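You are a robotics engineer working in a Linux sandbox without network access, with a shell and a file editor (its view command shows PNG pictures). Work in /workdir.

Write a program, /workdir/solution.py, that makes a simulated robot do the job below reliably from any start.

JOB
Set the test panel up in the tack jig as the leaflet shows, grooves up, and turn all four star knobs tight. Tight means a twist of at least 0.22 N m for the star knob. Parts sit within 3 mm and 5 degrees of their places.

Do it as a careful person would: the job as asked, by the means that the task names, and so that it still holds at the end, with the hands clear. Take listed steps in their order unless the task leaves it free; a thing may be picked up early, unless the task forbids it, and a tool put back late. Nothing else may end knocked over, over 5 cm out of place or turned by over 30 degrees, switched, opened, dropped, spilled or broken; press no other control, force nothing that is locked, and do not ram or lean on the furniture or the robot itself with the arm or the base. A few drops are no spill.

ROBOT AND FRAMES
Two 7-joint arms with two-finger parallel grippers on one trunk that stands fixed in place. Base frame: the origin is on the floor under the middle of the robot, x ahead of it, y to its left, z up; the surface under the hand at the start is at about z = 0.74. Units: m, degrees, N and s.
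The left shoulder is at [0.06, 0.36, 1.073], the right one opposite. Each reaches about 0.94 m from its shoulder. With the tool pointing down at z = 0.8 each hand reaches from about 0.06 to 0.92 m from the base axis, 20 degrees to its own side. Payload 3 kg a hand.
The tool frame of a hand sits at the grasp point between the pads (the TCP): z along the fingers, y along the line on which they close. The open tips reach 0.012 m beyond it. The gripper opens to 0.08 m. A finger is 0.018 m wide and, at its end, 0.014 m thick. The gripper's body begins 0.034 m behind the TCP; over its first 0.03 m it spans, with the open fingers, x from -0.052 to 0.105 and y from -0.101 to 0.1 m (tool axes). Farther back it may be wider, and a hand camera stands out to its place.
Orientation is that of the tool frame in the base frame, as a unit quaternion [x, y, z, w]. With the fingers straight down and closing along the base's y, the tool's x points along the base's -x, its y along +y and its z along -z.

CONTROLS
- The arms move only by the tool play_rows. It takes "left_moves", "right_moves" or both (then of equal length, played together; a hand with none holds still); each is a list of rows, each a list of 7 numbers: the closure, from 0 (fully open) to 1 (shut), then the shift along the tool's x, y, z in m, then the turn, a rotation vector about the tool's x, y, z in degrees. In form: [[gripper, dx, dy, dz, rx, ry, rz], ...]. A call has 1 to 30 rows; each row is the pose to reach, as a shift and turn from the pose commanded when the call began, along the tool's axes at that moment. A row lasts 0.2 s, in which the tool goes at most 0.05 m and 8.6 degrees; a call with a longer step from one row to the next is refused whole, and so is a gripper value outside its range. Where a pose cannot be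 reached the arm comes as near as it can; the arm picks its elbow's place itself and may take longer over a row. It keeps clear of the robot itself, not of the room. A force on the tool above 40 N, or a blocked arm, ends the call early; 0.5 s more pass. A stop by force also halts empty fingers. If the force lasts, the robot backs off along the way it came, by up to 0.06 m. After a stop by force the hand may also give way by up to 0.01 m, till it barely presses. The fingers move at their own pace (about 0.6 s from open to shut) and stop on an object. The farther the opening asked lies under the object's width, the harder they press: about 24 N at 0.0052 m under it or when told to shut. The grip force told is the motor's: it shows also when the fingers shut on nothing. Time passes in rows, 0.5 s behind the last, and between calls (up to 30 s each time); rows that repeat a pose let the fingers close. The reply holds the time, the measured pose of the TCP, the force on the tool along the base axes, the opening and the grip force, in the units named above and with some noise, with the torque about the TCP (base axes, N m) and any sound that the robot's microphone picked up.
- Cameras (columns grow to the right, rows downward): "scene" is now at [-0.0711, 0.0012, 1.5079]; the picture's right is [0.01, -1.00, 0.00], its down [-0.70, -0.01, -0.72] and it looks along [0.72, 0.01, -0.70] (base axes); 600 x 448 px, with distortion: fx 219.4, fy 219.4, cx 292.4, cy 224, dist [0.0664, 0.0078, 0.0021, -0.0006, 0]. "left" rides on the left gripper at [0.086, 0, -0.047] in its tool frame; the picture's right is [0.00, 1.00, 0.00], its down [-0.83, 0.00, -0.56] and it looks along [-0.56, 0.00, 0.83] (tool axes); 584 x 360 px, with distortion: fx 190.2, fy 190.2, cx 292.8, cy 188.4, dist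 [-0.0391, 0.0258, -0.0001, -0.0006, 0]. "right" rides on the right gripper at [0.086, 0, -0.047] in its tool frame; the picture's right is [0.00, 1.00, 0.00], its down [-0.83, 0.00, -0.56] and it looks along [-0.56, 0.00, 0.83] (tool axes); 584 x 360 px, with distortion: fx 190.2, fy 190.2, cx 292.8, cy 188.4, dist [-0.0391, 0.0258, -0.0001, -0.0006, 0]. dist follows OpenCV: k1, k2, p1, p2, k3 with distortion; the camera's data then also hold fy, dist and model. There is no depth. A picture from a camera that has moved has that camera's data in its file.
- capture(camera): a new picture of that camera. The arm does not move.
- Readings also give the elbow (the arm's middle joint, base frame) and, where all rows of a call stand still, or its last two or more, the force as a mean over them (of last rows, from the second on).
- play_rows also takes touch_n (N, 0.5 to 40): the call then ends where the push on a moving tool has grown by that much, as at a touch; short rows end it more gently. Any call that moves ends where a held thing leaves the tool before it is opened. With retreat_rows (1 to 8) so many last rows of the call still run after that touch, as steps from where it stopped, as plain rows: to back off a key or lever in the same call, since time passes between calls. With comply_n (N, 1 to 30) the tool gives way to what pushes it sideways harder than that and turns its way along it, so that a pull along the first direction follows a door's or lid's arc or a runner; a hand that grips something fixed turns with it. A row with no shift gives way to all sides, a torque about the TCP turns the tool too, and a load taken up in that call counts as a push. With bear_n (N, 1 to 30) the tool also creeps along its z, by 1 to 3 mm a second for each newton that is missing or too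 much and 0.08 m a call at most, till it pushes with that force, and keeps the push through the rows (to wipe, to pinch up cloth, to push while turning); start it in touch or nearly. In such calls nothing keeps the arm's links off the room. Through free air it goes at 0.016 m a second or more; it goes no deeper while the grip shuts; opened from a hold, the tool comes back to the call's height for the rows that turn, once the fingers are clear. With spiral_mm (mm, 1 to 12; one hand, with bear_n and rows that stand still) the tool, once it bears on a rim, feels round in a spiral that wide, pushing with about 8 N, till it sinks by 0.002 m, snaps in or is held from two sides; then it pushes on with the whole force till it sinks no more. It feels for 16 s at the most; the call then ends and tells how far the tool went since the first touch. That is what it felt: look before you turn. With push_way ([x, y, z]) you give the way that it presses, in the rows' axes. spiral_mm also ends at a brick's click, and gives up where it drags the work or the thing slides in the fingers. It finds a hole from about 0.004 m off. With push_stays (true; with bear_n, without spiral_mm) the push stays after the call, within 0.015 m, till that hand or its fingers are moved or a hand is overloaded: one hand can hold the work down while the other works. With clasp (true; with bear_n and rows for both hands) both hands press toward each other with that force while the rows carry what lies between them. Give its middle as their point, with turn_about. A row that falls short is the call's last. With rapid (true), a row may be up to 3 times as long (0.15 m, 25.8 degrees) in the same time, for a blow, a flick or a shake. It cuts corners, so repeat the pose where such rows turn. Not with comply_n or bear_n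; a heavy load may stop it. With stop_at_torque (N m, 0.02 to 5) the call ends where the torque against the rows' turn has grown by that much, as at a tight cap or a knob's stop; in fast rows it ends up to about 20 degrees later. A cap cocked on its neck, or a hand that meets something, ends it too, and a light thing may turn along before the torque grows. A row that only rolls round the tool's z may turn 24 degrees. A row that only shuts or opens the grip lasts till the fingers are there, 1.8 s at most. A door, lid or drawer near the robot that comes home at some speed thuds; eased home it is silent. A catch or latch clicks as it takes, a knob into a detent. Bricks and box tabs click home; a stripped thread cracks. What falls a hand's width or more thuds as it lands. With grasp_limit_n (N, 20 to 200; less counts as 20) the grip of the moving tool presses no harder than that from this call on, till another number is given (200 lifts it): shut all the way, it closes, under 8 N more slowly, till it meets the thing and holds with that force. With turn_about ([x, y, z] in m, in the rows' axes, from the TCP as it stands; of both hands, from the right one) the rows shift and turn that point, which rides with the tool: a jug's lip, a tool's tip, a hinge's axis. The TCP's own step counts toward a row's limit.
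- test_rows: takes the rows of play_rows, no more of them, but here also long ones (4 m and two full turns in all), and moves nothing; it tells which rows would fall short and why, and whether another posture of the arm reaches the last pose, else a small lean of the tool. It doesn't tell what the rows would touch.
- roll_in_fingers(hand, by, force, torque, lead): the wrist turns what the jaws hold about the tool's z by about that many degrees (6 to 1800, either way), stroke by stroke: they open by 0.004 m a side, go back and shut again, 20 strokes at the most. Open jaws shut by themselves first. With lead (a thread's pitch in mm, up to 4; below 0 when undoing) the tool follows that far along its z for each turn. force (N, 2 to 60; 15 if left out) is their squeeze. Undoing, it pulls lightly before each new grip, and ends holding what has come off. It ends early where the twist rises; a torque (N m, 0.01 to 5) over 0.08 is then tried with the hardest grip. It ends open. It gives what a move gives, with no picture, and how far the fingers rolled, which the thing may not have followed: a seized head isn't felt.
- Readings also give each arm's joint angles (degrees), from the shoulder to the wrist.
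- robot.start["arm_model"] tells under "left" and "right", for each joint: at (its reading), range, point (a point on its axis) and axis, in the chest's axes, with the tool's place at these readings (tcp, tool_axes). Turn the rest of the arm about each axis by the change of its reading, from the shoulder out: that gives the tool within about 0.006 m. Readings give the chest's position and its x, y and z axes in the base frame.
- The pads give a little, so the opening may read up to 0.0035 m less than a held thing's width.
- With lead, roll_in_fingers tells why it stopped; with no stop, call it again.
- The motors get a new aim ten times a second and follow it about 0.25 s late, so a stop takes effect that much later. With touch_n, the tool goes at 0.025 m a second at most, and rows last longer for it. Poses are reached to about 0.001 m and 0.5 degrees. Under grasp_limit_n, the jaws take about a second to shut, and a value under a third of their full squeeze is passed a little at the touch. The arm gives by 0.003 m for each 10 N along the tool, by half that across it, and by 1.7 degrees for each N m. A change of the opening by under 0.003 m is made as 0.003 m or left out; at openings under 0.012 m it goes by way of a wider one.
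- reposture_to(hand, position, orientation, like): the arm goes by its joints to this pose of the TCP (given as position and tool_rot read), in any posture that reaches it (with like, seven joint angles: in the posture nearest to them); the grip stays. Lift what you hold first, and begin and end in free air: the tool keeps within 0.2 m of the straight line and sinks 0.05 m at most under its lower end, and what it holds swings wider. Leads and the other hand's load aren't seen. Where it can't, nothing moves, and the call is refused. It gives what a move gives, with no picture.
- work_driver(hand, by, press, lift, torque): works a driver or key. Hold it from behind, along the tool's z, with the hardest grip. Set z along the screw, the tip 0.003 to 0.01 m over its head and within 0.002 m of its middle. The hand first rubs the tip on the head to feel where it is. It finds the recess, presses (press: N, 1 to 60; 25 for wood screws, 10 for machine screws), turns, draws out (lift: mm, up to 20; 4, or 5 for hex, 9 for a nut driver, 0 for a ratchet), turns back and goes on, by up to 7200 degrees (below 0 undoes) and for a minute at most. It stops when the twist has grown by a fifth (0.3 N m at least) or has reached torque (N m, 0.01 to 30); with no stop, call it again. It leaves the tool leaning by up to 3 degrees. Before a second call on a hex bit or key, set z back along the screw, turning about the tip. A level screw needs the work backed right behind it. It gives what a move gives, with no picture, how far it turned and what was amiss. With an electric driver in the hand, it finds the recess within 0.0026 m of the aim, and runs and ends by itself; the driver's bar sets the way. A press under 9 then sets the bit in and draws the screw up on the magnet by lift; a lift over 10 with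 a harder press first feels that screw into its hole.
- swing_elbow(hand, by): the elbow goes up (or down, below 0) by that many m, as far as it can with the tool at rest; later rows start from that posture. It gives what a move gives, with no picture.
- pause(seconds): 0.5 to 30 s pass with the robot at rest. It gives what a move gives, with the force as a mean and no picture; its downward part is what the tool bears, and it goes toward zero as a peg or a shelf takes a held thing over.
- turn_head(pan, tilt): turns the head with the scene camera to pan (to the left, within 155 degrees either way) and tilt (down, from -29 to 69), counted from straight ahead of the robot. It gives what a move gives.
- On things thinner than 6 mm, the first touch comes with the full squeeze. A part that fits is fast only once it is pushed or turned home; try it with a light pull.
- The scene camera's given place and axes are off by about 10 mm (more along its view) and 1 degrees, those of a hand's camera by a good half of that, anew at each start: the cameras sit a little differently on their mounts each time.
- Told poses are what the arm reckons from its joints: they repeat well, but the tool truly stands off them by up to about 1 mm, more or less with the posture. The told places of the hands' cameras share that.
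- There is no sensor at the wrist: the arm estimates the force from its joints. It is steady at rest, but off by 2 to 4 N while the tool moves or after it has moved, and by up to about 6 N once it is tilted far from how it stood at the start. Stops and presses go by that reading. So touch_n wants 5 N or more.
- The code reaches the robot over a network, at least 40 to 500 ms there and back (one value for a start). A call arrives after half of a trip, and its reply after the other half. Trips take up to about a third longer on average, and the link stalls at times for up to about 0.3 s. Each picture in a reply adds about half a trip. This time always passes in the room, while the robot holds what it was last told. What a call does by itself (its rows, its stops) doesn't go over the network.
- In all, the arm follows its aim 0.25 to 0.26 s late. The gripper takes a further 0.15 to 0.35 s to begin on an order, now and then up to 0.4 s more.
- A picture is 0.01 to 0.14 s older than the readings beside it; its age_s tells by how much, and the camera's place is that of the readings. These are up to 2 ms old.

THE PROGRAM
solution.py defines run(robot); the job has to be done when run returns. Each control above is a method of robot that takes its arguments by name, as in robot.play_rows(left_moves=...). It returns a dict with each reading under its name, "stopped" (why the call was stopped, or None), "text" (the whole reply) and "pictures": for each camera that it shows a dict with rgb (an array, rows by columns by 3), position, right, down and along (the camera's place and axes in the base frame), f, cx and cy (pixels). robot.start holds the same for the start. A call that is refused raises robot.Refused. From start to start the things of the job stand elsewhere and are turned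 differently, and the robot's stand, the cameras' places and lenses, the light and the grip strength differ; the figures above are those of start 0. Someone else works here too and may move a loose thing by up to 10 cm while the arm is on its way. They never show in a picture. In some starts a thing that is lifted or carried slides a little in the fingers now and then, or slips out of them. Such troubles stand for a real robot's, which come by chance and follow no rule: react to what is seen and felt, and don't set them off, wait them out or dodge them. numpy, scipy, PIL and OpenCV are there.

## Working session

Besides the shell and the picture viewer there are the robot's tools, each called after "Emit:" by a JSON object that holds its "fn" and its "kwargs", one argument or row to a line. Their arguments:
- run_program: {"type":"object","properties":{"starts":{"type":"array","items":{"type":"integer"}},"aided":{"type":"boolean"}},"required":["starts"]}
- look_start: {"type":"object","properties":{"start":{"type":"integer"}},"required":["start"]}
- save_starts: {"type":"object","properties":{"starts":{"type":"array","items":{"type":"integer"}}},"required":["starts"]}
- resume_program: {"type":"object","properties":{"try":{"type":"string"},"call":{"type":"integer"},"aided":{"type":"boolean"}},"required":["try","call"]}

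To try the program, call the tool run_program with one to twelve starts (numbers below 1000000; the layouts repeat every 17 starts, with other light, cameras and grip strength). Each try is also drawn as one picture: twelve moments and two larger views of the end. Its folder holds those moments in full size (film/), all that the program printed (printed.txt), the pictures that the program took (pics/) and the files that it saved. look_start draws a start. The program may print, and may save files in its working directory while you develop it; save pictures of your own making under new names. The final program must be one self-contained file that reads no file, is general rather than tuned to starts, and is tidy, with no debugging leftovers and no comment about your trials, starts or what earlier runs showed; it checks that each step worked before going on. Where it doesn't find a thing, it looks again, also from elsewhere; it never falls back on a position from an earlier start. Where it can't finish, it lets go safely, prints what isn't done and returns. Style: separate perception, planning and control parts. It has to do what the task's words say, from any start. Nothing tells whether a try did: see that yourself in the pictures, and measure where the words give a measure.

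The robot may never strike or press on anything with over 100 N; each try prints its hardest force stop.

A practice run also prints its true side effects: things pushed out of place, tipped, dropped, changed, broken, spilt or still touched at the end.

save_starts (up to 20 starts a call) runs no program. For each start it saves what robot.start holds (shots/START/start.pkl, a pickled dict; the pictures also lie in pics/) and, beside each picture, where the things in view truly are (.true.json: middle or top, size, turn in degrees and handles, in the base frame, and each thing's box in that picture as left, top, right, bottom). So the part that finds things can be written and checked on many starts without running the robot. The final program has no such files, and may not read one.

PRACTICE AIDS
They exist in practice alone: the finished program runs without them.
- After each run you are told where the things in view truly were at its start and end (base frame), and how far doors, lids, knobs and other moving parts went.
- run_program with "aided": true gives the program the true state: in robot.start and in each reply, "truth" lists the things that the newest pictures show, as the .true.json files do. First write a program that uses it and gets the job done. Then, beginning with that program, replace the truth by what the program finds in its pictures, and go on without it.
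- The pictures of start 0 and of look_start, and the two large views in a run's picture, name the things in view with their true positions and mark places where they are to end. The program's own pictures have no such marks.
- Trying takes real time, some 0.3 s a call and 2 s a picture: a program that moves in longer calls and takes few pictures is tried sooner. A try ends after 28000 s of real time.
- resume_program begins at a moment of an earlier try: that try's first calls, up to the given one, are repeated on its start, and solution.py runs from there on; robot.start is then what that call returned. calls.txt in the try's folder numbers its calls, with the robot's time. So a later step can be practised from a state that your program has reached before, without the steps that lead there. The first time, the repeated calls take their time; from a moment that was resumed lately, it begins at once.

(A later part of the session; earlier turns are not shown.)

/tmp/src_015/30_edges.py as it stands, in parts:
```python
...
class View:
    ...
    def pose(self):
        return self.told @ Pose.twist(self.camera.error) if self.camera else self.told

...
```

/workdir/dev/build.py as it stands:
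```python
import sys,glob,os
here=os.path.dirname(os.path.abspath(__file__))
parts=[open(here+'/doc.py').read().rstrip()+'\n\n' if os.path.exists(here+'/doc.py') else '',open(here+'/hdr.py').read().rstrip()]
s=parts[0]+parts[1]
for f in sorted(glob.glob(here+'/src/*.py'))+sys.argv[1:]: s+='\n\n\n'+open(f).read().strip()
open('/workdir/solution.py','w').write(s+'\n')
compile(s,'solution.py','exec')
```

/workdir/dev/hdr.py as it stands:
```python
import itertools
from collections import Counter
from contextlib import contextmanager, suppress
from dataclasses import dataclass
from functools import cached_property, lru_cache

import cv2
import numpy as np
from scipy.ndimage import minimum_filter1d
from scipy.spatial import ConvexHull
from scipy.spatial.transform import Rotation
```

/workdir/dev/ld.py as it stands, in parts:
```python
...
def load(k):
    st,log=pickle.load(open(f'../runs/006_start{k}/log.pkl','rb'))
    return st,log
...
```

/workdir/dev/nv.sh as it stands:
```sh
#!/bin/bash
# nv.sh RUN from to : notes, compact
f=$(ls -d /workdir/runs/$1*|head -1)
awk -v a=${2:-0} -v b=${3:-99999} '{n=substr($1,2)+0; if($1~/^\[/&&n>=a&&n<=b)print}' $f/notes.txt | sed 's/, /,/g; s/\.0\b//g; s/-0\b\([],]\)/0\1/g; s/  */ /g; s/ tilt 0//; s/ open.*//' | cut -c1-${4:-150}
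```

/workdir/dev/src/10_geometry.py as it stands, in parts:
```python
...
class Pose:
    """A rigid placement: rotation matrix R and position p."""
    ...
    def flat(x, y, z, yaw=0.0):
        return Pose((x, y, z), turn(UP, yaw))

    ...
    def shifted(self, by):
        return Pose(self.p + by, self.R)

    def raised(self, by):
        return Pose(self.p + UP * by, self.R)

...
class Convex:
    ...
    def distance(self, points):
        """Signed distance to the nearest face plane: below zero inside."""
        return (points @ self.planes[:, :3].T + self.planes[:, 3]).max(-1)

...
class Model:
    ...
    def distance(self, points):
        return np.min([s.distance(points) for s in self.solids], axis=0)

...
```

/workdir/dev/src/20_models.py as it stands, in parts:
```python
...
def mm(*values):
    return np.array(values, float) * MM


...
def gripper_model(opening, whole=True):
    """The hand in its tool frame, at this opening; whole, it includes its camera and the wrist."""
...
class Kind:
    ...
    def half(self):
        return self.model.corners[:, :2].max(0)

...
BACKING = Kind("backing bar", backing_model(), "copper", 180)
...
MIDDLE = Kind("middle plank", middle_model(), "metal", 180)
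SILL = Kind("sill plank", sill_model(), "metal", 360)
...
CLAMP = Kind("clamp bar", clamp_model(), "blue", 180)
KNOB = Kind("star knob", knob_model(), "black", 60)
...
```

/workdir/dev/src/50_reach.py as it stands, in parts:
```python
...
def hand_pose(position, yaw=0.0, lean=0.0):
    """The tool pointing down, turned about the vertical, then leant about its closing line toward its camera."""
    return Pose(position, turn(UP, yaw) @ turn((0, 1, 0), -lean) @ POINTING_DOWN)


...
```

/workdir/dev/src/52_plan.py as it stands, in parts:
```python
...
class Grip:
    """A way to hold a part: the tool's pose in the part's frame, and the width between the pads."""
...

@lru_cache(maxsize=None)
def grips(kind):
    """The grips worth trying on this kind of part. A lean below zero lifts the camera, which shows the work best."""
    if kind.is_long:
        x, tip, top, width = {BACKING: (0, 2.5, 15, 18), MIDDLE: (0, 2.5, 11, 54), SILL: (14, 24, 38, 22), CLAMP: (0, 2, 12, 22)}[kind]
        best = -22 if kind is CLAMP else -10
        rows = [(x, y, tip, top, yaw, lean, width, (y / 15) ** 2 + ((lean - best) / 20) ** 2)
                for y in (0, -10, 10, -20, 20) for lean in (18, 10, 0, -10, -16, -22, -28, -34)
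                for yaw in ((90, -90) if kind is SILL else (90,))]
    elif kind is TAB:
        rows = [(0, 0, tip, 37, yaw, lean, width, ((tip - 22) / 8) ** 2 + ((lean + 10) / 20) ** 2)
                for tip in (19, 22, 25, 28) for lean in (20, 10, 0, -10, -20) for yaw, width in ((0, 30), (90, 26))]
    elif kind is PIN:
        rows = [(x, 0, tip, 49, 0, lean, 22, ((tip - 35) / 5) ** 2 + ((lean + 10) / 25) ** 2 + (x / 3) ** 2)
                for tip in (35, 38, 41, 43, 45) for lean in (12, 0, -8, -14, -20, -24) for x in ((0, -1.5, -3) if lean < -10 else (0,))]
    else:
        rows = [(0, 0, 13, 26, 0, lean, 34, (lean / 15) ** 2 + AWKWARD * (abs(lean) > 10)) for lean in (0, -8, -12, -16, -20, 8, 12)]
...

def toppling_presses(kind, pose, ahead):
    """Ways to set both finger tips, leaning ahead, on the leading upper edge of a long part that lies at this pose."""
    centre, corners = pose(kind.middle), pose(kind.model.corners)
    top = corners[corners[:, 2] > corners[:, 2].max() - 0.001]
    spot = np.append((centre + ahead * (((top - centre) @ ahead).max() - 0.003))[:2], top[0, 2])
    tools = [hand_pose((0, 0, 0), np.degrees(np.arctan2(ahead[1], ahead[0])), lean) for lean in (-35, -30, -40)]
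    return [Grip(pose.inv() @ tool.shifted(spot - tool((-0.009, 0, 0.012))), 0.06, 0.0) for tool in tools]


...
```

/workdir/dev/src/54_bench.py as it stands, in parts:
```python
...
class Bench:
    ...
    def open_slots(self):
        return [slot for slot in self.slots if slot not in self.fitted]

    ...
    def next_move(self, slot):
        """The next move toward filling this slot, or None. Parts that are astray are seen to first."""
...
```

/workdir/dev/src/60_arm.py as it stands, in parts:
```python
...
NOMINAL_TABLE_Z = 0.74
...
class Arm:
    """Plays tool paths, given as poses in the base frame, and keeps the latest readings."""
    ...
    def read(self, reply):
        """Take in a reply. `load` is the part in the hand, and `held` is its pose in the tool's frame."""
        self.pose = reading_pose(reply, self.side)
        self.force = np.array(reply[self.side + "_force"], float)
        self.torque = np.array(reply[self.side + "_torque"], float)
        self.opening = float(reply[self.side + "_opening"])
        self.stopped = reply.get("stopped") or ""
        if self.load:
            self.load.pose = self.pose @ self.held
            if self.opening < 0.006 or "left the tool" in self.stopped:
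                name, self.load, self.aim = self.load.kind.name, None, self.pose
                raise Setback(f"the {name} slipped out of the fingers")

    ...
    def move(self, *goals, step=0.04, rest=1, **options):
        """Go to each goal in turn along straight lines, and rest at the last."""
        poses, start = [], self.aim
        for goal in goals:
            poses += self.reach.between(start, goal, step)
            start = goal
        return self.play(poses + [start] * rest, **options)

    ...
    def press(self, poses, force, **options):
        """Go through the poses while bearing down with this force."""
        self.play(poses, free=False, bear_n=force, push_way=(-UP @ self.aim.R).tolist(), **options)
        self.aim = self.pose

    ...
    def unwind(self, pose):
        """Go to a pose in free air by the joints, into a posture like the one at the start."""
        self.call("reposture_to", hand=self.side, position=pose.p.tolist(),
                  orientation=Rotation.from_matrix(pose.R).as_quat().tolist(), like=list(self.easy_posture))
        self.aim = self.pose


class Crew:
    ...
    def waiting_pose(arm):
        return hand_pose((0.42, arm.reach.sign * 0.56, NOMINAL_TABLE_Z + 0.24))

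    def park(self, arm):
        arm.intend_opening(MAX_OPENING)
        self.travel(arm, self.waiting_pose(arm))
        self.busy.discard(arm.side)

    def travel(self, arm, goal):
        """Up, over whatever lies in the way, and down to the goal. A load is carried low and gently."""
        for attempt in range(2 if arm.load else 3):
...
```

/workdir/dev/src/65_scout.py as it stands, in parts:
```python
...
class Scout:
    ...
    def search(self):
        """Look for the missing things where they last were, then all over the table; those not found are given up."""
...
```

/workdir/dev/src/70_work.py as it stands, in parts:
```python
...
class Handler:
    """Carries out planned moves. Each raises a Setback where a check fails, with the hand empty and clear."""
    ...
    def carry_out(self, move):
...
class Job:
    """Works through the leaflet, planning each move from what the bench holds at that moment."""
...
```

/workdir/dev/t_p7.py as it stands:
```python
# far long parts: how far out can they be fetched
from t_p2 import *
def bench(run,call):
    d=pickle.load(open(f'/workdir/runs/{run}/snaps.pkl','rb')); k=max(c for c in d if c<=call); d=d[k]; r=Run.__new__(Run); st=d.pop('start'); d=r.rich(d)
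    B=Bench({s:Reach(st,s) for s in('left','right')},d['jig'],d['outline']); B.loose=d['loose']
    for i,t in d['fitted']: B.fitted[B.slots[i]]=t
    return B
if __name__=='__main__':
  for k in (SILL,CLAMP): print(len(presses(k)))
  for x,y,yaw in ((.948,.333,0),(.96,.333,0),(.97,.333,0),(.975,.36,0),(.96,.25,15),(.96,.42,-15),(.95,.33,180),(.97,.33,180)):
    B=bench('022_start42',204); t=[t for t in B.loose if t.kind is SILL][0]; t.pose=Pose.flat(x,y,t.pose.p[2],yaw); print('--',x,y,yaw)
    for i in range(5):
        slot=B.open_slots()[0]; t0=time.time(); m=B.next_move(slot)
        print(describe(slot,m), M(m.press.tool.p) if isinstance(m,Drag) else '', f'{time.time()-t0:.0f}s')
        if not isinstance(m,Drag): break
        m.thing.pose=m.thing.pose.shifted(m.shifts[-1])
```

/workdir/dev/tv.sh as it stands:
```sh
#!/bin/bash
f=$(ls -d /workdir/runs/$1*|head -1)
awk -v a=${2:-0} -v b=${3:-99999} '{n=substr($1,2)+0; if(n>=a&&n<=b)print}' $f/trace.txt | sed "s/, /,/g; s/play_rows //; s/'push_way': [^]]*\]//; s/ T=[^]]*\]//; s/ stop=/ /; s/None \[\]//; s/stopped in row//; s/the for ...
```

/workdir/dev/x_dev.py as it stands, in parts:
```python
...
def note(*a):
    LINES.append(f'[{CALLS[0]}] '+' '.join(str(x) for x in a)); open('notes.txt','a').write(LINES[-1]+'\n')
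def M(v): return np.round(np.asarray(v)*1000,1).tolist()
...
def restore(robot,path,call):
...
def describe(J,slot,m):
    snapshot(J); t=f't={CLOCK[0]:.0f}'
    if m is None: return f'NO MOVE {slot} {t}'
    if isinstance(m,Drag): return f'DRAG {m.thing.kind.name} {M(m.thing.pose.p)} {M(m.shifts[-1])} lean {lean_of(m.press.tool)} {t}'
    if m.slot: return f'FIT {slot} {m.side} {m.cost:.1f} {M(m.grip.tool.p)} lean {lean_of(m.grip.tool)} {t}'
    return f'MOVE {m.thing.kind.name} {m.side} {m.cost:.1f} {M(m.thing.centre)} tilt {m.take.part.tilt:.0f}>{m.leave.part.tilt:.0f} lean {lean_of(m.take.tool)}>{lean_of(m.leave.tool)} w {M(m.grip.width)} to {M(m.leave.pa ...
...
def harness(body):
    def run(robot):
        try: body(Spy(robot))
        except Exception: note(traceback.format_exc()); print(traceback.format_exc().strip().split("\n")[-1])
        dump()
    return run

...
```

```bash
cd /workdir/dev; python - <<'E'
s=open('src/60_arm.py').read()
s=s.replace("return hand_pose((0.42, arm.reach.sign * 0.56, NOMINAL_TABLE_Z + 0.24))","return hand_pose((0.64, arm.reach.sign * 0.54, NOMINAL_TABLE_Z + 0.19))")
s=s.replace('''        self.travel(arm, self.waiting_pose(arm))
        self.busy.discard(arm.side)
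''','''        self.travel(arm, self.waiting_pose(arm))
        if arm.is_wound_up:
            arm.unwind(self.waiting_pose(arm).raised(0.04))
        self.busy.discard(arm.side)
''')
s=s.replace('''        self.stopped = reply.get("stopped") or ""
''','''        self.is_wound_up = np.abs(reply[self.side + "_joint angles"][:3]).max() > 75
        self.stopped = reply.get("stopped") or ""
''')
open('src/60_arm.py','w').write(s)
E
cat > odd.sh <<'E'
#!/bin/bash
# odd.sh RUNGLOB : anything unusual in the notes
for f in /workdir/runs/$1; do echo "== $(basename $f)"; grep -E "SETBACK|firm|spiral|felt|NO MOVE|search|closer|MOVE.*tilt [1-9]|Trace|Error" $f/notes.txt | sed 's/, /,/g; s/\.0\b//g; s/  */ /g; s/ tilt 0$//; s/ yaw [-0-9.]*//' | cut -c1-${2:-120}; done
E
chmod +x odd.sh; ./odd.sh '022_start[23]*'
```

```text
== 022_start27
[48] firm [0.4,0.6,1.2] [-1.5 2.6 5.3]
[61] SETBACK the backing bar slipped out of the fingers
[69] search backing bar [606.1,56.6,801.6] at [611.2,85.7,746.3] 0 0.58 true [-0.2,-0.7,0.7]
[80] firm [-0.5,-0.2,-1.2] [-1.8 -1. -1.8]
[91] SETBACK the run-off tab slipped out of the fingers
[100] search run-off tab [629.3,-13.8,794.2] at [624.7,-30.2,757.3] 0 0.44 true [-0.7,0.2,0.7]
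[114] firm [-0.8,-0.4,2.2] [-1.4 -0.5 -0.8]
[129] firm [-0.1,0,-0.4] [-6.5 2.3 7.3]
[160] firm [0.2,0.1,2.8] [-3.2 -2.7 -1.6]
[161] spiral [0.4,0,2.6] [-5.3 1.8 8.5] 
[298] SETBACK the stop pin slipped out of the fingers
[306] search stop pin [748.9,-184,801.9] at [768.8,-198,768.3] 0 0.28 true [-0.8,-0,1.7]
[349] firm [0.4,-0.3,11.5] [ 0.4 0.2 -0.8]
[350] spiral [0.5,1.3,-0.4] [ 0.5 -0.2 -2.9] : it sank and bears again,or is
[375] firm [0.3,0.5,0.2] [-3.8 0. 3.8]
== 022_start29
[101] SETBACK the grip missed the run-off tab
[109] search run-off tab [622.6,-354.8,758.1] at [580.7,-384.7,758.1] 0 0.62 true [0.3,0.7,-0.1]
[117] closer [580.7,-384.5,758.1] 0 0.6 true [0.3,0.5,-0.1]
[199] firm [0.7,-0.6,11] [-0.7 -1. -1.8]
[244] SETBACK the stop pin slipped out of the fingers
[252] search stop pin [777.2,-263.4,788.5] at [777.7,-263,769.1] 0 0.3 true [0.3,-0,0.9]
[259] SETBACK the stop pin slipped out of the fingers
[267] search stop pin [775.7,-315.6,788.5] at [776.1,-315.2,769.1] 0 0.3 true [-0.1,0.2,0.9]
[342] firm [-0.3,0.2,-0.2] [-2.7 -3.4 4. ]
[420] SETBACK the star knob slipped out of the fingers
[428] search star knob [755.5,-153.7,825.4] at [714.1,-250.1,752.6] 180 0.36 true [101.9,400.1,86.4]
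[436] closer [714.1,-250.1,752.6] 180 0.39 true [101.9,400.1,86.4]
[436] MOVE star knob right 3.6 [714.1,-250.1,752.6] tilt 180>90 lean -35>55 w 18 to [666.7,-205.8,757.5] t=1273
[456] search star knob [674.3,-215.8,757.5] at [674.3,-215.8,757.5] 90 0.34 true [141.7,365.8,81.5]
[456] MOVE star knob right 2.8 [674.3,-215.8,757.5] tilt 90>15 lean 40>-35 w 40 to [674.9,-219.9,741.9] t=1329
[476] search star knob [675.6,-217.2,754.5] at [675.1,-221.5,752.6] 0 0.4 true [140.9,371.5,86.4]
== 022_start30
[45] SETBACK the backing bar slipped out of the fingers
[53] search backing bar [781.8,49.7,780.1] at [782.3,49.8,766.7] 0 0.35 true [-0.3,0.2,0.3]
[61] SETBACK the backing bar slipped out of the fingers
[69] search backing bar [633.3,362.3,766.1] at [634.7,362.2,746.7] 0 0.56 true [-0.7,-0.2,0.3]
[96] firm [-0.2,-0.5,3.2] [-6.3 0.9 9.4]
[97] spiral [0.3,0.4,-1] [-0.9 0.8 -0.6] 
[112] firm [-0.3,-0.5,2.7] [-0.3 1.4 -1.7]
[113] spiral [-1.7,-0.3,-0.4] [ 0.6 -0.2 -0.4] : it sank and bears again,or is
[244] firm [0.3,-0.2,-1.6] [ 1.2 -2.7 4.3]
[255] SETBACK the stop pin slipped out of the fingers
[263] search stop pin [777.9,-245.1,809] at [774.1,-253.5,768.7] 0 0.31 true [-0.1,0.5,1.3]
[321] firm [-0.1,-0.2,4.8] [-2.8 1.1 -2.7]
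[322] spiral [-1.2,1,-0.5] [ 1.8 -0.1 -2.5] : it sank and bears again,or is
[347] firm [0.2,0.2,0.3] [-1. -1.8 4.9]
[365] felt 0.2
[417] felt 2.5
== 022_start32
[80] SETBACK the grip missed the run-off tab
[89] search run-off tab [606.4,-59.2,757.7] at [619.7,3.7,757.7] 0 0.52 true [0.3,0.3,0.3]
[99] closer [619.3,4.5,757.7] 0 0.54 true [0.7,-0.5,0.3]
[110] firm [-0.1,-0.4,3.2] [-5.6 3. 12.8]
[111] spiral [-0,0.4,-1.2] [1.2 0.1 1.5] : it sank and bears again,or is
[156] firm [0.2,0.4,0.4] [-7. -6.4 8.6]
== 022_start39
[48] firm [0.2,0.1,3.5] [ 0. -0.6 -2.7]
[49] spiral [-0.4,1.2,-0.2] [-2.5 -0.2 7.6] 
[93] firm [0.3,0,4.1] [-0.1 -0.5 15.1]
[94] spiral [-0.7,0.4,0.2] [ 0.9 -2. 0.2] : it sank and bears again,or is
[176] SETBACK the sill plank slipped out of the fingers
[184] search sill plank [820.4,259,850.8] at [822.6,285.3,759] 0 0.56 true [-0.6,-1.3,-0]
[209] SETBACK the stop pin slipped out of the fingers
[217] search stop pin [749.4,-157,797.7] at [764.2,-164.5,769.5] 0 0.3 true [-1.2,0.5,0.5]
[288] firm [-0,-0.5,-2.9] [-0.9 1.5 0.8]
[361] felt 1.6
```

```bash
cd /workdir/dev; cat > x_exp.py <<'E'
def body(robot):
    J=restore(robot,'/workdir/runs/022_start42/snaps.pkl',204)
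    B=J.scout.bench; H=Handler(J.crew,J.scout)
    for k in range(5):
        slot=B.open_slots()[0]; m=B.next_move(slot); note(describe(J,slot,m)); print(describe(J,slot,m))
        try: H.carry_out(m)
        except Setback as e: print('SETBACK',e)
        J.scout.search()
        print([(x['name'][:4],M(x['centre']),x['yaw'],x['tilt']) for x in TRUTH[0] if 'sill' in x['name']])
        if m.__class__ is Transfer and m.slot: break
    for s in ('left','right'):
        a=J.crew.arms[s]; a.unwind(J.crew.waiting_pose(a).raised(0.04)); J.crew.park(a)
run=harness(body)
E
python build.py x_dev.py x_exp.py
```

```text
(no output)
```

Emit:
{"fn": "resume_program", "kwargs": {
  "try": "022_start42",
  "call": 204,
  "aided": true
}}

```text
start 42: the program ran to its end; ended at 655 s after 65 calls; force stops 0; side effects: none; picture: runs/023_start42/film.png
truly, at the start (base frame, m): stop pin middle [0.76, -0.2, 0.77], turned -94.0 degrees; stop pin middle [0.756, -0.252, 0.77], turned -94.0 degrees; stop pin middle [0.753, -0.304, 0.77], turned -94.0 degrees; stop pin middle [0.75, -0.356, 0.77], turned -94.0 degrees; backing bar middle [0.56, 0.3, 0.747], turned -92.0 degrees; sill plank middle [0.925, 0.267, 0.759], turned -90.0 degrees; clamp bar middle [0.817, -0.24, 0.746], turned -90.0 degrees; backing bar middle [0.617, 0.292, 0.747], turned -86.0 degrees; sill plank middle [0.687, 0.365, 0.759], turned 84.0 degrees; clamp bar middle [0.915, -0.234, 0.746], turned -81.0 degrees; middle plank middle [0.815, 0.376, 0.751], turned -99.0 degrees; run-off tab middle [0.59, -0.038, 0.758], turned -92.0 degrees; run-off tab middle [0.585, -0.24, 0.758], turned -58.0 degrees; run-off tab middle [0.61, -0.294, 0.758], turned -91.0 degrees; run-off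 tab middle [0.616, -0.41, 0.758], turned -80.0 degrees; star knob middle [0.64, -0.153, 0.753], turned 15.0 degrees
truly, at the end (base frame, m): stop pin middle [0.76, -0.2, 0.77], turned -94.0 degrees; stop pin middle [0.756, -0.252, 0.77], turned -94.0 degrees; stop pin middle [0.753, -0.304, 0.77], turned -94.0 degrees; stop pin middle [0.75, -0.356, 0.77], turned -94.0 degrees; sill plank middle [0.802, 0.05, 0.794], turned -90.0 degrees; clamp bar middle [0.817, -0.24, 0.746], turned -90.0 degrees; sill plank middle [0.708, 0.051, 0.794], turned 90.0 degrees; clamp bar middle [0.915, -0.234, 0.746], turned -81.0 degrees; middle plank middle [0.755, 0.05, 0.786], turned -90.0 degrees; run-off tab middle [0.777, 0.146, 0.778], turned 90.0 degrees; run-off tab middle [0.733, 0.146, 0.778], turned 90.0 degrees; run-off tab middle [0.733, -0.046, 0.778], turned -90.0 degrees; run-off tab middle [0.777, -0.046, 0.778], turned 90.0 degrees; star knob middle [0.64, -0.153, 0.753], turned 15.0 degrees; star knob middle [0.651, -0.228, 0.753], turned 18.0 degrees; star knob middle [0.678, -0.306, 0.753], turned -10.0 degrees
DRAG sill plank [948.2, 332.8, 740.1] [-108.0, -2.1, 0.0] lean -34 t=0
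SETBACK the finger tips didn't meet the top of the sill plank
[('sill', [950.0, 333.0, 759.0], -89.0, 0), ('sill', [709.0, 50.0, 794.0], 91.0, 0)]
DRAG sill plank [951.1, 332.1, 740.1] [-108.0, -2.2, 0.0] lean -34 t=521
SETBACK the finger tips didn't meet the top of the sill plank
[('sill', [953.0, 332.0, 759.0], -89.0, 0), ('sill', [709.0, 50.0, 794.0], 91.0, 0)]
DRAG sill plank [953.7, 331.8, 740.1] [-60.0, -1.1, 0.0] lean 40 t=567
[('sill', [895.0, 330.0, 759.0], -89.0, 0), ('sill', [709.0, 50.0, 794.0], 91.0, 0)]
DRAG sill plank [894.3, 330.8, 740.1] [-72.0, -1.3, 0.0] lean 24 t=589
[('sill', [823.0, 328.0, 759.0], -89.0, 0), ('sill', [709.0, 50.0, 794.0], 91.0, 0)]
FIT the far sill plank left 1.8 [14.0, 1.0, 38.0] lean 16 t=603
[('sill', [802.0, 50.0, 794.0], -90.0, 0), ('sill', [708.0, 51.0, 794.0], 90.0, 0)]
```

```bash
cd /workdir/dev; ./tv.sh 023_start42 204 216 230; ./tv.sh 023_start42 232 243 230;  ./tv.sh 023_start42 262 280 200; ./nv.sh 023_start42 204 245
```

```text
[205] t=491.2 left n=24 p=[919.5,332.7,836.3] F=[-1.6,0.2,3.4] open=0.0599 grip=0.0 j=[7,65,-7,62,9,21,-35] 
[206] t=493.8 left n=9 p=[938.1,332.0,827.4] F=[-2.7,1.8,2.7] open=0.0599 grip=0.0 j=[10,72,-13,52,18,23,-4] 
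[208] t=495.7 left n=4 p=[938.0,334.8,785.3] F=[-3.1,0.6,3.8] open=0.0599 grip=0.1 j=[8,79,-13,45,17,23,-3] 
[209] t=497.3 left n=7 {'touch_n': 7} p=[938.4,334.3,784.7] F=[-2.6,1.9,4.3] open=0.0599 grip=0.0 j=[8,80,-13,45,17,22,-3]  4 (left): touch
[210] t=499.3 left n=7 {'touch_n': 12} p=[938.2,334.4,783.5] F=[-3.1,1.7,4.4] open=0.0599 grip=0.0 j=[8,80,-13,45,17,22,-3]  6 (left): touch
[211] t=501.0 left n=5 p=[938.5,334.4,823.3] F=[-2.7,1.8,2.2] open=0.0599 grip=0.2 j=[9,73,-13,51,17,23,-4] 
[212] t=506.1 left n=20 p=[840.5,335.6,875.9] F=[-0.2,-0.7,0.9] open=0.0799 grip=0.0 j=[15,60,-25,57,23,67,61] 
[214] t=510.6 left n=17 p=[840.7,335.3,875.0] F=[-0.7,0.6,1.4] open=0.0799 grip=0.0 j=[12,51,-15,74,15,47,-7] 
[216] t=515.7 left n=20 p=[840.6,334.6,875.0] F=[-2.5,1.3,2.3] open=0.0799 grip=0.1 j=[1,58,2,58,-1,65,-90] 
[233] t=567.0 left n=21 p=[840.6,333.1,875.3] F=[-2.5,0.7,1.7] open=0.0799 grip=0.1 j=[-6,47,9,85,-12,29,-173] 
[235] t=579.8 left n=10 p=[942.0,331.2,826.5] F=[-2.5,1.0,2.3] open=0.0599 grip=0.1 j=[-1,72,4,55,-14,14,-167] 
[237] t=581.7 left n=4 p=[940.5,332.3,786.4] F=[-2.5,1.3,4.3] open=0.0599 grip=0.1 j=[-1,78,4,49,-15,13,-167] 
[238] t=583.9 left n=7 {'touch_n': 7} p=[940.6,332.6,777.1] F=[-1.3,0.5,4.5] open=0.0599 grip=0.6 j=[-1,80,4,47,-15,13,-167]  7 (left): touch
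[239] t=587.2 left n=13 {'bear_n': 18,} p=[884.6,330.9,777.1] F=[4.2,0.4,17.7] open=0.0599 grip=0.1 j=[2,66,-3,76,-18,-2,-159] 
[240] t=589.4 left n=7 p=[881.0,330.6,814.9] F=[-3.5,1.0,1.4] open=0.0599 grip=0.1 j=[1,60,-1,80,-19,0,-159] 
[242] t=592.9 left n=9 p=[911.9,331.7,842.6] F=[-2.5,1.0,2.1] open=0.0599 grip=0.1 j=[-4,65,10,58,-16,34,-169] 
[262] t=638.5 left n=4 {'touch_n': 7} p=[816.1,50.5,812.7] F=[-1.7,-0.4,-1.3] open=0.0219 grip=23.8 j=[27,74,-19,40,37,65,97]  4 (left): touch
[263] t=640.0 left n=2 p=[816.2,50.5,812.8] F=[-2.0,-0.2,0.9] open=0.0269 grip=0.1 j=[27,74,-19,40,37,65,97] 
[264] t=642.3 left n=8 p=[815.6,51.0,872.6] F=[-1.4,1.6,1.7] open=0.0269 grip=0.0 j=[28,67,-20,44,36,68,97] 
[266] t=646.3 reposture_to left n=0 {'hand': 'left','position': [0.64,0.54,0.97],'orientation': [0.0,1.0,0.0,0.0],'like': [6.8,-15.0,8.3,139.1,2.6,55.8,13.4]} p=[639.7,540.0,970.3] F=[0.3,1.5,1.2] ope
[267] t=649.7 left n=8 p=[640.1,540.2,930.0] F=[-1.1,1.0,3.6] open=0.08 grip=0.0 j=[-15,20,-2,114,1,47,-18] 
[268] t=652.4 reposture_to right n=0 {'hand': 'right','position': [0.64,-0.54,0.97],'orientation': [0.0,1.0,0.0,0.0],'like': [8.5,12.2,4.7,105.3,-1.1,62.6,13.6]} p=[639.4,-540.3,969.9] F=[1.7,-1.4,-0.
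[269] t=654.9 right n=5 p=[640.8,-540.2,930.1] F=[0.0,-1.0,0.4] open=0.08 grip=0.1 j=[-22,20,5,114,-2,46,-16] 
[204] DRAG sill plank [948.2,332.8,740.1] [-108,-2.1,0] lean -34 t=0
[207] sight 0.58 [0.1,1.8,0] [0,0,0] true [-1.3,-1.6,-0.1] yaw -0.1
[219] search sill plank [948.3,334.6,759.1] at [951.1,332.1,759.1] 0 0.58 true [-1.1,0.9,-0.1] yaw -0.2
[219] DRAG sill plank [951.1,332.1,740.1] [-108,-2.2,0] lean -34 t=521
[222] sight 0.59 [-0.3,1.2,0] [0,0,0] true [-0.7,-0.3,-0.1] yaw -0.1
[234] search sill plank [950.7,333.3,759.1] at [953.7,331.8,759.1] 0 0.57 true [-0.7,0.2,-0.1] yaw -0.1
[234] DRAG sill plank [953.7,331.8,740.1] [-60,-1.1,0] lean 40 t=567
[236] sight 0.72 [-1.1,0.7,0] [0,0,0.1] true [0.4,-0.5,-0.1] yaw -0.2
[241] dragged 0.69 [-2.2,-0.3,0] [0,0,-0.1]
[241] DRAG sill plank [894.3,330.8,740.1] [-72,-1.3,0] lean 24 t=589
[243] sight 0.74 [-0.1,-0.4,0] [0,0,0] true [0.8,-0.4,-0.1] yaw -0.1
```

```bash
cd /workdir/dev; python - <<'E'
s=open('src/52_plan.py').read()
old=s[s.index('@lru_cache(maxsize=None)\ndef presses'):s.index('def toppling_presses')]
new='''@lru_cache(maxsize=None)
def presses(kind):
    """Ways to set both finger tips on a long part, one behind the other along it; off its middle they reach it from farther."""
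    spots = {SILL: ((14, 38), (7, 38), (-13, 22)), MIDDLE: ((0, 22), (10, 22), (-10, 22)),
             BACKING: ((6, 15), (-6, 15)), CLAMP: ((0, 12), (4, 12), (-4, 12))}[kind]
    made = []
    for yaw, lean, (x, z), end in itertools.product((0, 180), (0, -12, -24, -30, -35, -40, -44, -48, 12, 24, 30, 34), spots, (0, -1, 1)):
        tool, aside = hand_pose((0, 0, 0), yaw, lean), ((x, z) != spots[0]) + abs(end)
        spot = mm(x, 0, z) + (0, end * (kind.half[1] - 0.05), 0)
        tool = tool.shifted(spot - tool((0.009 * np.sign(lean), 0, 0.012)))
        if (lean <= -35 or not aside) and kind.model.distance(tool(gripper_model(0.06).cloud)).min() > -0.0005:
            made.append(Grip(tool, 0.06, (lean / 30) ** 2 + (lean > 0) + 2 * aside + (z < kind.height)))
    return sorted(made, key=lambda press: press.cost)


'''
open('src/52_plan.py','w').write(s.replace(old,new))
E
cat >> t_p7.py <<'E'
  for x,y,yaw in ((.93,-.2,0),(.94,-.2,0),(.95,-.25,10),(.96,-.33,0),(.92,-.13,0),(.93,-.42,-10)):
    B=bench('022_start40',300); ts=[t for t in B.loose if t.kind is CLAMP]; t=max(ts,key=lambda t:t.pose.p[0]); t.pose=Pose.flat(x,y,t.pose.p[2],yaw); print('--',x,y,yaw,len(ts),B.open_slots()[0])
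    for i in range(5):
        slot=B.open_slots()[0]; t0=time.time(); m=B.next_move(slot)
        print(describe(slot,m), M(m.press.tool.p) if isinstance(m,Drag) else '', f'{time.time()-t0:.0f}s')
        if not isinstance(m,Drag): break
        m.thing.pose=m.thing.pose.shifted(m.shifts[-1])
E
python t_p7.py
```

```text
82
88
-- 0.948 0.333 0
DRAG sill plank [948.0, 333.0, 740.1] [-96.0, 0.0, 0.0] lean 35 [-12.5, -0.0, 37.0] 1s
DRAG sill plank [852.0, 333.0, 740.1] [-36.0, 0.0, 0.0] lean 12 [20.3, -0.0, 51.6] 0s
FIT the far sill plank left 1.7 lean 16  0s
-- 0.96 0.333 0
DRAG sill plank [960.0, 333.0, 740.1] [-65.5, 0.0, 0.0] lean 40 [-13.8, 0.0, 37.0] 0s
DRAG sill plank [894.5, 333.0, 740.1] [-84.0, 0.0, 0.0] lean 24 [17.3, -0.0, 52.6] 0s
FIT the far sill plank left 1.6 lean 22  0s
-- 0.97 0.333 0
NO MOVE the far sill plank  3s
-- 0.975 0.36 0
NO MOVE the far sill plank  3s
-- 0.96 0.25 15
DRAG sill plank [960.0, 250.0, 740.1] [-65.4, 75.6, 0.0] lean 40 [-13.8, 30.0, 37.0] 0s
DRAG sill plank [894.6, 325.6, 740.1] [-81.1, -21.7, 0.0] lean 24 [17.3, -0.0, 52.6] 1s
FIT the far sill plank left 1.8 lean 22  0s
-- 0.96 0.42 -15
DRAG sill plank [960.0, 420.0, 740.1] [-44.3, 11.9, 0.0] lean 44 [-14.9, -30.0, 36.9] 0s
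DRAG sill plank [915.7, 431.9, 740.1] [-115.9, 31.1, 0.0] lean -30 [15.8, 0.0, 52.9] 0s
FIT the far sill plank left 1.9 lean 16  0s
-- 0.95 0.33 180
DRAG sill plank [950.0, 330.0, 740.1] [-108.0, 0.0, 0.0] lean 35 [13.5, 0.0, 53.0] 0s
FIT the far sill plank left 1.5 lean 16  0s
-- 0.97 0.33 180
DRAG sill plank [970.0, 330.0, 740.1] [-26.2, 0.0, 0.0] lean 48 [16.9, 30.0, 52.7] 0s
DRAG sill plank [943.8, 330.0, 740.1] [-96.0, 0.0, 0.0] lean 30 [12.2, 0.0, 52.9] 0s
FIT the far sill plank left 1.6 lean 16  0s
-- 0.93 -0.2 0 1 the near clamp bar
DRAG clamp bar [930.0, -200.0, 738.8] [-88.4, -30.0, 0.0] lean 35 [0.5, -65.0, 27.0] 1s
FIT the near clamp bar right 1.3 lean 10  0s
-- 0.94 -0.2 0 1 the near clamp bar
DRAG clamp bar [940.0, -200.0, 738.8] [-54.5, -30.0, 0.0] lean 40 [-4.8, -65.0, 27.0] 0s
DRAG clamp bar [885.5, -230.0, 738.8] [-72.0, 0.0, 0.0] lean 24 [3.3, -0.0, 26.6] 1s
FIT the near clamp bar right 0.5 lean 10  0s
-- 0.95 -0.25 10 1 the near clamp bar
NO MOVE the near clamp bar  1s
-- 0.96 -0.33 0 1 the near clamp bar
NO MOVE the near clamp bar  1s
-- 0.92 -0.13 0 1 the near clamp bar
DRAG clamp bar [920.0, -130.0, 738.8] [-78.5, -90.0, 0.0] lean 35 [0.5, -65.0, 27.0] 1s
FIT the near clamp bar right 1.4 lean 16  0s
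-- 0.93 -0.42 -10 1 the near clamp bar
DRAG clamp bar [930.0, -420.0, 738.8] [-106.4, 18.8, 0.0] lean 35 [-3.5, 65.0, 27.0] 1s
FIT the near clamp bar right 0.4 lean 10  0s
```

```bash
cd /workdir/dev; cat > x_stress.py <<'E'
# ---- dev only: let go of the load at random to exercise the recovery
RNG=[None]; FUSE=[None]; CHANCE=0.33
_call=Arm.call; _take=Handler.take
def take(self,arm,move):
    if RNG[0] is None: RNG[0]=np.random.default_rng(int(abs(arm.robot.start['left_position'][1])*1e4)+SEED)
    _take(self,arm,move)
    FUSE[0]=int(RNG[0].integers(2,24)) if RNG[0].random()<CHANCE*(1 if move.take.part.tilt<3 else 0.3) else None
def call(self,control,**k):
    key=self.side+'_moves'
    if control=='play_rows' and self.load and FUSE[0] is not None and len(k)==1:
        rows=k[key]
        if FUSE[0]<len(rows):
            n=FUSE[0]; FUSE[0]=None; loose=1-(self.opening+0.007)/0.08
            rows=rows[:n]+[[loose,*r[1:]] for r in rows[n:n+2]]
            self.robot.play_rows(**{key:rows+rows[-1:]})
            rep=dict(self.robot.play_rows(**{key:[[1,0,0,0,0,0,0]]*2}))
            note('  DROP',self.load.kind.name,M(rep[self.side+'_position']),rep[self.side+'_opening'])
            self.read(rep); self.aim=self.pose; rep['stopped']='regripped'; self.stopped='regripped'; return rep
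        FUSE[0]-=len(rows)
    return _call(self,control,**k)
Arm.call=call; Handler.take=take
SEED=0
def no_tighten(self,bench,handler): self.tight={s for s in bench.slots if s.kind is KNOB}
Job.tighten_knobs=no_tighten
E
python build.py x_dev.py x_stress.py
```

```text
(no output)
```

Emit:
{"fn": "run_program", "kwargs": {
  "starts": [43,44,45,46],
  "aided": true
}}

```text
start 43: the program ran to its end; ended at 2867 s after 956 calls; force stops 0; side effects: none; picture: runs/024_start43/film.png
truly, at the start (base frame, m): stop pin middle [0.739, -0.194, 0.77], turned -81.0 degrees; stop pin middle [0.747, -0.245, 0.77], turned -81.0 degrees; stop pin middle [0.754, -0.297, 0.77], turned -81.0 degrees; stop pin middle [0.762, -0.348, 0.77], turned -81.0 degrees; backing bar middle [0.557, 0.351, 0.747], turned -89.0 degrees; sill plank middle [0.898, 0.295, 0.759], turned -104.0 degrees; clamp bar middle [0.835, -0.262, 0.746], turned -90.0 degrees; backing bar middle [0.612, 0.297, 0.747], turned -91.0 degrees; sill plank middle [0.702, 0.368, 0.759], turned 97.0 degrees; clamp bar middle [0.912, -0.148, 0.746], turned -100.0 degrees; middle plank middle [0.794, 0.308, 0.751], turned -89.0 degrees; run-off tab middle [0.617, -0.15, 0.758], turned -93.0 degrees; run-off tab middle [0.567, -0.173, 0.758], turned -72.0 degrees; run-off tab middle [0.574, -0.286, 0.758], turned -62.0 degrees; run-off tab middle [0.607, -0.4, 0.758], turned -68.0 degrees; star knob middle [0.678, -0.166, 0.753], turned 6.0 degrees
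truly, at the end (base frame, m): stop pin middle [0.739, -0.194, 0.77], turned -82.0 degrees; stop pin middle [0.747, -0.245, 0.77], turned -82.0 degrees; stop pin middle [0.754, -0.297, 0.77], turned -82.0 degrees; stop pin middle [0.762, -0.348, 0.77], turned -82.0 degrees; backing bar middle [0.728, 0.05, 0.767], turned -90.0 degrees; sill plank middle [0.898, 0.295, 0.759], turned -104.0 degrees; clamp bar middle [0.835, -0.262, 0.746], turned -90.0 degrees; backing bar middle [0.782, 0.05, 0.767], turned 90.0 degrees; sill plank middle [0.655, 0.258, 0.755], turned -174.0 degrees; clamp bar middle [0.912, -0.148, 0.746], turned -100.0 degrees; middle plank middle [0.756, 0.049, 0.786], turned 90.0 degrees; run-off tab middle [0.733, 0.146, 0.778], turned 90.0 degrees; run-off tab middle [0.777, 0.146, 0.778], turned -90.0 degrees; run-off tab middle [0.777, -0.046, 0.778], turned 90.0 degrees; run-off tab middle [0.733, -0.046, 0.778], turned 90.0 degrees; star knob middle [0.678, -0.167, 0.753], turned 4.0 degrees
Setback: the backing bar slipped out of the fingers
Setback: the backing bar slipped out of the fingers
Setback: the run-off tab slipped out of the fingers
Setback: the run-off tab slipped out of the fingers
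Setback: the run-off tab slipped out of the fingers
Setback: the run-off tab slipped out of the fingers
Setback: the run-off tab slipped out of the fingers
Setback: the run-off tab slipped out of the fingers
Setback: the sill plank slipped out of the fingers
Setback: the sill plank slipped out of the fingers
solution.py:800: RuntimeWarning: Mean of empty slice.
  return seen.mean() > 0.5 and view.sample(view.project(tops[seen]), view.colours["table"]).mean() > 0.45
  ret = ret.dtype.type(ret / rcount)
Setback: the middle plank slipped out of the fingers
Setback: the sill plank slipped out of the fingers
Setback: the sill plank slipped out of the fingers
Setback: the finger tips didn't meet the top of the sill plank
Setback: the finger tips didn't meet the top of the sill plank
Setback: the finger tips didn't meet the top of the sill plank
Setback: the finger tips didn't meet the top of the sill plank
Setback: the finger tips didn't meet the top of the sill plank
Setback: the finger tips didn't meet the top of the sill plank
Setback: the finger tips didn't meet the top of the sill plank
Setback: the finger tips didn't meet the top of the sill plank
Setback: the finger tips didn't meet the top of the sill plank
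Setback: the finger tips didn't meet the top of the sill plank
Setback: the finger tips didn't meet the top of the sill plank
Giving up: the near sill plank couldn't be fitted
Not done: the near sill plank isn't fitted; the far sill plank isn't fitted; the far left stop pin isn't fitted; the near left stop pin isn't fitted; the far right stop pin isn't fitted; the near right stop pin isn't fitted; the far clamp bar isn't fitted; the near clamp bar isn't fitted; the far left star knob isn't fitted; the near left star knob isn't fitted; the far right star knob isn't fitted; the near right star knob isn't fitted; the far left star knob isn't tight; the near left star knob isn't tight; the far right star knob isn't tight; the near right star knob isn't tight

start 44: the program ran to its end; ended at 4158 s after 1333 calls; force stops 1, the hardest at 40 N; side effects: none; picture: runs/024_start44/film.png
truly, at the start (base frame, m): stop pin middle [0.771, -0.146, 0.77], turned -94.0 degrees; stop pin middle [0.767, -0.197, 0.77], turned -94.0 degrees; stop pin middle [0.763, -0.249, 0.77], turned -94.0 degrees; stop pin middle [0.759, -0.301, 0.77], turned -94.0 degrees; backing bar middle [0.58, 0.323, 0.747], turned -100.0 degrees; sill plank middle [0.898, 0.308, 0.759], turned -84.0 degrees; clamp bar middle [0.821, -0.275, 0.746], turned -90.0 degrees; backing bar middle [0.646, 0.388, 0.747], turned -93.0 degrees; sill plank middle [0.712, 0.319, 0.759], turned 86.0 degrees; clamp bar middle [0.91, -0.193, 0.746], turned -86.0 degrees; middle plank middle [0.801, 0.306, 0.751], turned -80.0 degrees; run-off tab middle [0.583, -0.062, 0.758], turned -121.0 degrees; run-off tab middle [0.621, -0.225, 0.758], turned -78.0 degrees; run-off tab middle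 [0.595, -0.28, 0.758], turned -93.0 degrees; run-off tab middle [0.616, -0.365, 0.758], turned -55.0 degrees; star knob middle [0.657, -0.155, 0.753], turned -29.0 degrees
truly, at the end (base frame, m): stop pin middle [0.671, 0.0, 0.768], turned 29.0 degrees; stop pin middle [0.671, 0.1, 0.768], turned 27.0 degrees; stop pin middle [0.839, 0.0, 0.768], turned 29.0 degrees; sill plank middle [0.803, 0.05, 0.794], turned -90.0 degrees; clamp bar middle [0.817, 0.05, 0.819], turned -90.0 degrees; sill plank middle [0.708, 0.051, 0.794], turned 90.0 degrees; clamp bar middle [0.725, 0.031, 0.808], turned -88.0 degrees; middle plank middle [0.755, 0.05, 0.786], turned -90.0 degrees; run-off tab middle [0.777, 0.146, 0.778], turned 90.0 degrees; run-off tab middle [0.733, 0.146, 0.778], turned 90.0 degrees; run-off tab middle [0.733, -0.046, 0.778], turned -90.0 degrees; run-off tab middle [0.777, -0.046, 0.778], turned 90.0 degrees; star knob middle [0.655, -0.157, 0.753], turned -28.0 degrees; star knob middle [0.683, -0.233, 0.753], turned -3.0 degrees; star knob middle [0.686, -0.304, 0.753], turned 18.0 degrees; star knob middle [0.683, -0.411, 0.753], turned -2.0 degrees
Setback: the backing bar slipped out of the fingers
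Setback: the run-off tab slipped out of the fingers
Setback: the middle plank slipped out of the fingers
Setback: the middle plank slipped out of the fingers
Setback: the middle plank slipped out of the fingers
Setback: the middle plank slipped out of the fingers
Setback: the stop pin slipped out of the fingers
Setback: the stop pin slipped out of the fingers
Setback: the stop pin slipped out of the fingers
Setback: the stop pin slipped out of the fingers
Setback: the stop pin slipped out of the fingers
Setback: the clamp bar slipped out of the fingers
Setback: the clamp bar slipped out of the fingers
Setback: the clamp bar slipped out of the fingers
Not found: run-off tab
Giving up: the near right run-off tab couldn't be fitted
Not done: the near right run-off tab isn't fitted; the near clamp bar isn't fitted; the far left star knob isn't fitted; the near left star knob isn't fitted; the far right star knob isn't fitted; the near right star knob isn't fitted; the far left star knob isn't tight; the near left star knob isn't tight; the far right star knob isn't tight; the near right star knob isn't tight

start 45: the program ran to its end; ended at 1155 s after 445 calls; force stops 0; side effects: none; picture: runs/024_start45/film.png
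truly, at the start (base frame, m): stop pin middle [0.775, -0.152, 0.77], turned -104.0 degrees; stop pin middle [0.763, -0.202, 0.77], turned -104.0 degrees; stop pin middle [0.75, -0.253, 0.77], turned -104.0 degrees; stop pin middle [0.738, -0.303, 0.77], turned -104.0 degrees; backing bar middle [0.56, 0.29, 0.747], turned -92.0 degrees; sill plank middle [0.902, 0.379, 0.759], turned -109.0 degrees; clamp bar middle [0.839, -0.238, 0.746], turned -92.0 degrees; backing bar middle [0.608, 0.382, 0.747], turned -96.0 degrees; sill plank middle [0.69, 0.371, 0.759], turned 89.0 degrees; clamp bar middle [0.91, -0.214, 0.746], turned -93.0 degrees; middle plank middle [0.779, 0.324, 0.751], turned -82.0 degrees; run-off tab middle [0.573, -0.167, 0.758], turned -73.0 degrees; run-off tab middle [0.587, -0.221, 0.758], turned -81.0 degrees; run-off tab middle [0.588, -0.31, 0.758], turned -75.0 degrees; run-off tab middle [0.637, -0.414, 0.758], turned -104.0 degrees; star knob middle [0.637, -0.16, 0.753], turned -16.0 degrees
truly, at the end (base frame, m): stop pin middle [0.985, 0.04, 0.751], turned 0.0 degrees; stop pin middle [0.671, 0.1, 0.768], turned 20.0 degrees; stop pin middle [0.84, 0.0, 0.768], turned 10.0 degrees; sill plank middle [0.802, 0.049, 0.794], turned -90.0 degrees; clamp bar middle [0.839, -0.238, 0.746], turned -92.0 degrees; sill plank middle [0.708, 0.049, 0.794], turned 90.0 degrees; clamp bar middle [0.91, -0.214, 0.746], turned -93.0 degrees; middle plank middle [0.755, 0.049, 0.786], turned -90.0 degrees; run-off tab middle [0.777, 0.146, 0.778], turned -91.0 degrees; run-off tab middle [0.733, 0.146, 0.778], turned 90.0 degrees; run-off tab middle [0.777, -0.046, 0.778], turned 90.0 degrees; run-off tab middle [0.733, -0.046, 0.778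], turned -90.0 degrees; star knob middle [0.637, -0.16, 0.753], turned -16.0 degrees; star knob middle [0.597, -0.104, 0.753], turned 2.0 degrees; star knob middle [0.658, -0.302, 0.753], turned 2.0 degrees; star knob middle [0.778, -0.377, 0.753], turned 29.0 degrees
Setback: the backing bar slipped out of the fingers
Setback: the backing bar slipped out of the fingers
Setback: the backing bar slipped out of the fingers
Setback: the stop pin slipped out of the fingers
Giving up: the near right stop pin couldn't be fitted
Not done: the near right stop pin isn't fitted; the far clamp bar isn't fitted; the near clamp bar isn't fitted; the far left star knob isn't fitted; the near left star knob isn't fitted; the far right star knob isn't fitted; the near right star knob isn't fitted; the far left star knob isn't tight; the near left star knob isn't tight; the far right star knob isn't tight; the near right star knob isn't tight

start 46: the program ran to its end; ended at 2637 s after 803 calls; force stops 0; side effects: none; picture: runs/024_start46/film.png
truly, at the start (base frame, m): stop pin middle [0.78, -0.159, 0.77], turned -91.0 degrees; stop pin middle [0.778, -0.211, 0.77], turned -91.0 degrees; stop pin middle [0.777, -0.263, 0.77], turned -91.0 degrees; stop pin middle [0.776, -0.315, 0.77], turned -91.0 degrees; backing bar middle [0.574, 0.252, 0.747], turned -94.0 degrees; sill plank middle [0.897, 0.347, 0.759], turned -91.0 degrees; clamp bar middle [0.843, -0.241, 0.746], turned -90.0 degrees; backing bar middle [0.64, 0.348, 0.747], turned -91.0 degrees; sill plank middle [0.714, 0.289, 0.759], turned 95.0 degrees; clamp bar middle [0.91, -0.205, 0.746], turned -83.0 degrees; middle plank middle [0.81, 0.316, 0.751], turned -82.0 degrees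; run-off tab middle [0.578, -0.062, 0.758], turned -72.0 degrees; run-off tab middle [0.583, -0.165, 0.758], turned -112.0 degrees; run-off tab middle [0.598, -0.248, 0.758], turned -88.0 degrees; run-off tab middle [0.623, -0.355, 0.758], turned -79.0 degrees; star knob middle [0.681, -0.135, 0.753], turned 21.0 degrees
truly, at the end (base frame, m): stop pin middle [0.839, 0.1, 0.768], turned -129.0 degrees; stop pin middle [0.67, 0.0, 0.768], turned -169.0 degrees; stop pin middle [0.84, 0.0, 0.768], turned -169.0 degrees; stop pin middle [0.67, 0.1, 0.768], turned 32.0 degrees; sill plank middle [0.802, 0.051, 0.794], turned -90.0 degrees; clamp bar middle [0.816, 0.051, 0.819], turned -90.0 degrees; sill plank middle [0.707, 0.049, 0.794], turned 90.0 degrees; clamp bar middle [0.693, 0.049, 0.819], turned -90.0 degrees; middle plank middle [0.755, 0.049, 0.786], turned -90.0 degrees; run-off tab middle [0.777, 0.146, 0.778], turned -90.0 degrees; run-off tab middle [0.733, 0.145, 0.778], turned -90.0 degrees; run-off tab middle [0.733, -0.046, 0.778], turned -90.0 degrees; run-off tab middle [0.777, -0.046, 0.778], turned 90.0 degrees; star knob middle [0.694, -0.05, 0.839], turned 179.0 degrees; star knob middle [0.817, 0.15, 0.839], turned 58.0 degrees; star knob middle [0.694, 0.15, 0.839], turned 59.0 degrees
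Setback: the run-off tab slipped out of the fingers
Setback: the stop pin slipped out of the fingers
Setback: the stop pin slipped out of the fingers
Setback: the stop pin slipped out of the fingers
Setback: the stop pin slipped out of the fingers
Setback: the clamp bar slipped out of the fingers
Setback: the clamp bar slipped out of the fingers
Setback: the clamp bar slipped out of the fingers
Setback: the star knob slipped out of the fingers
Setback: the star knob slipped out of the fingers
The panel is set up and all four knobs are tight.
```

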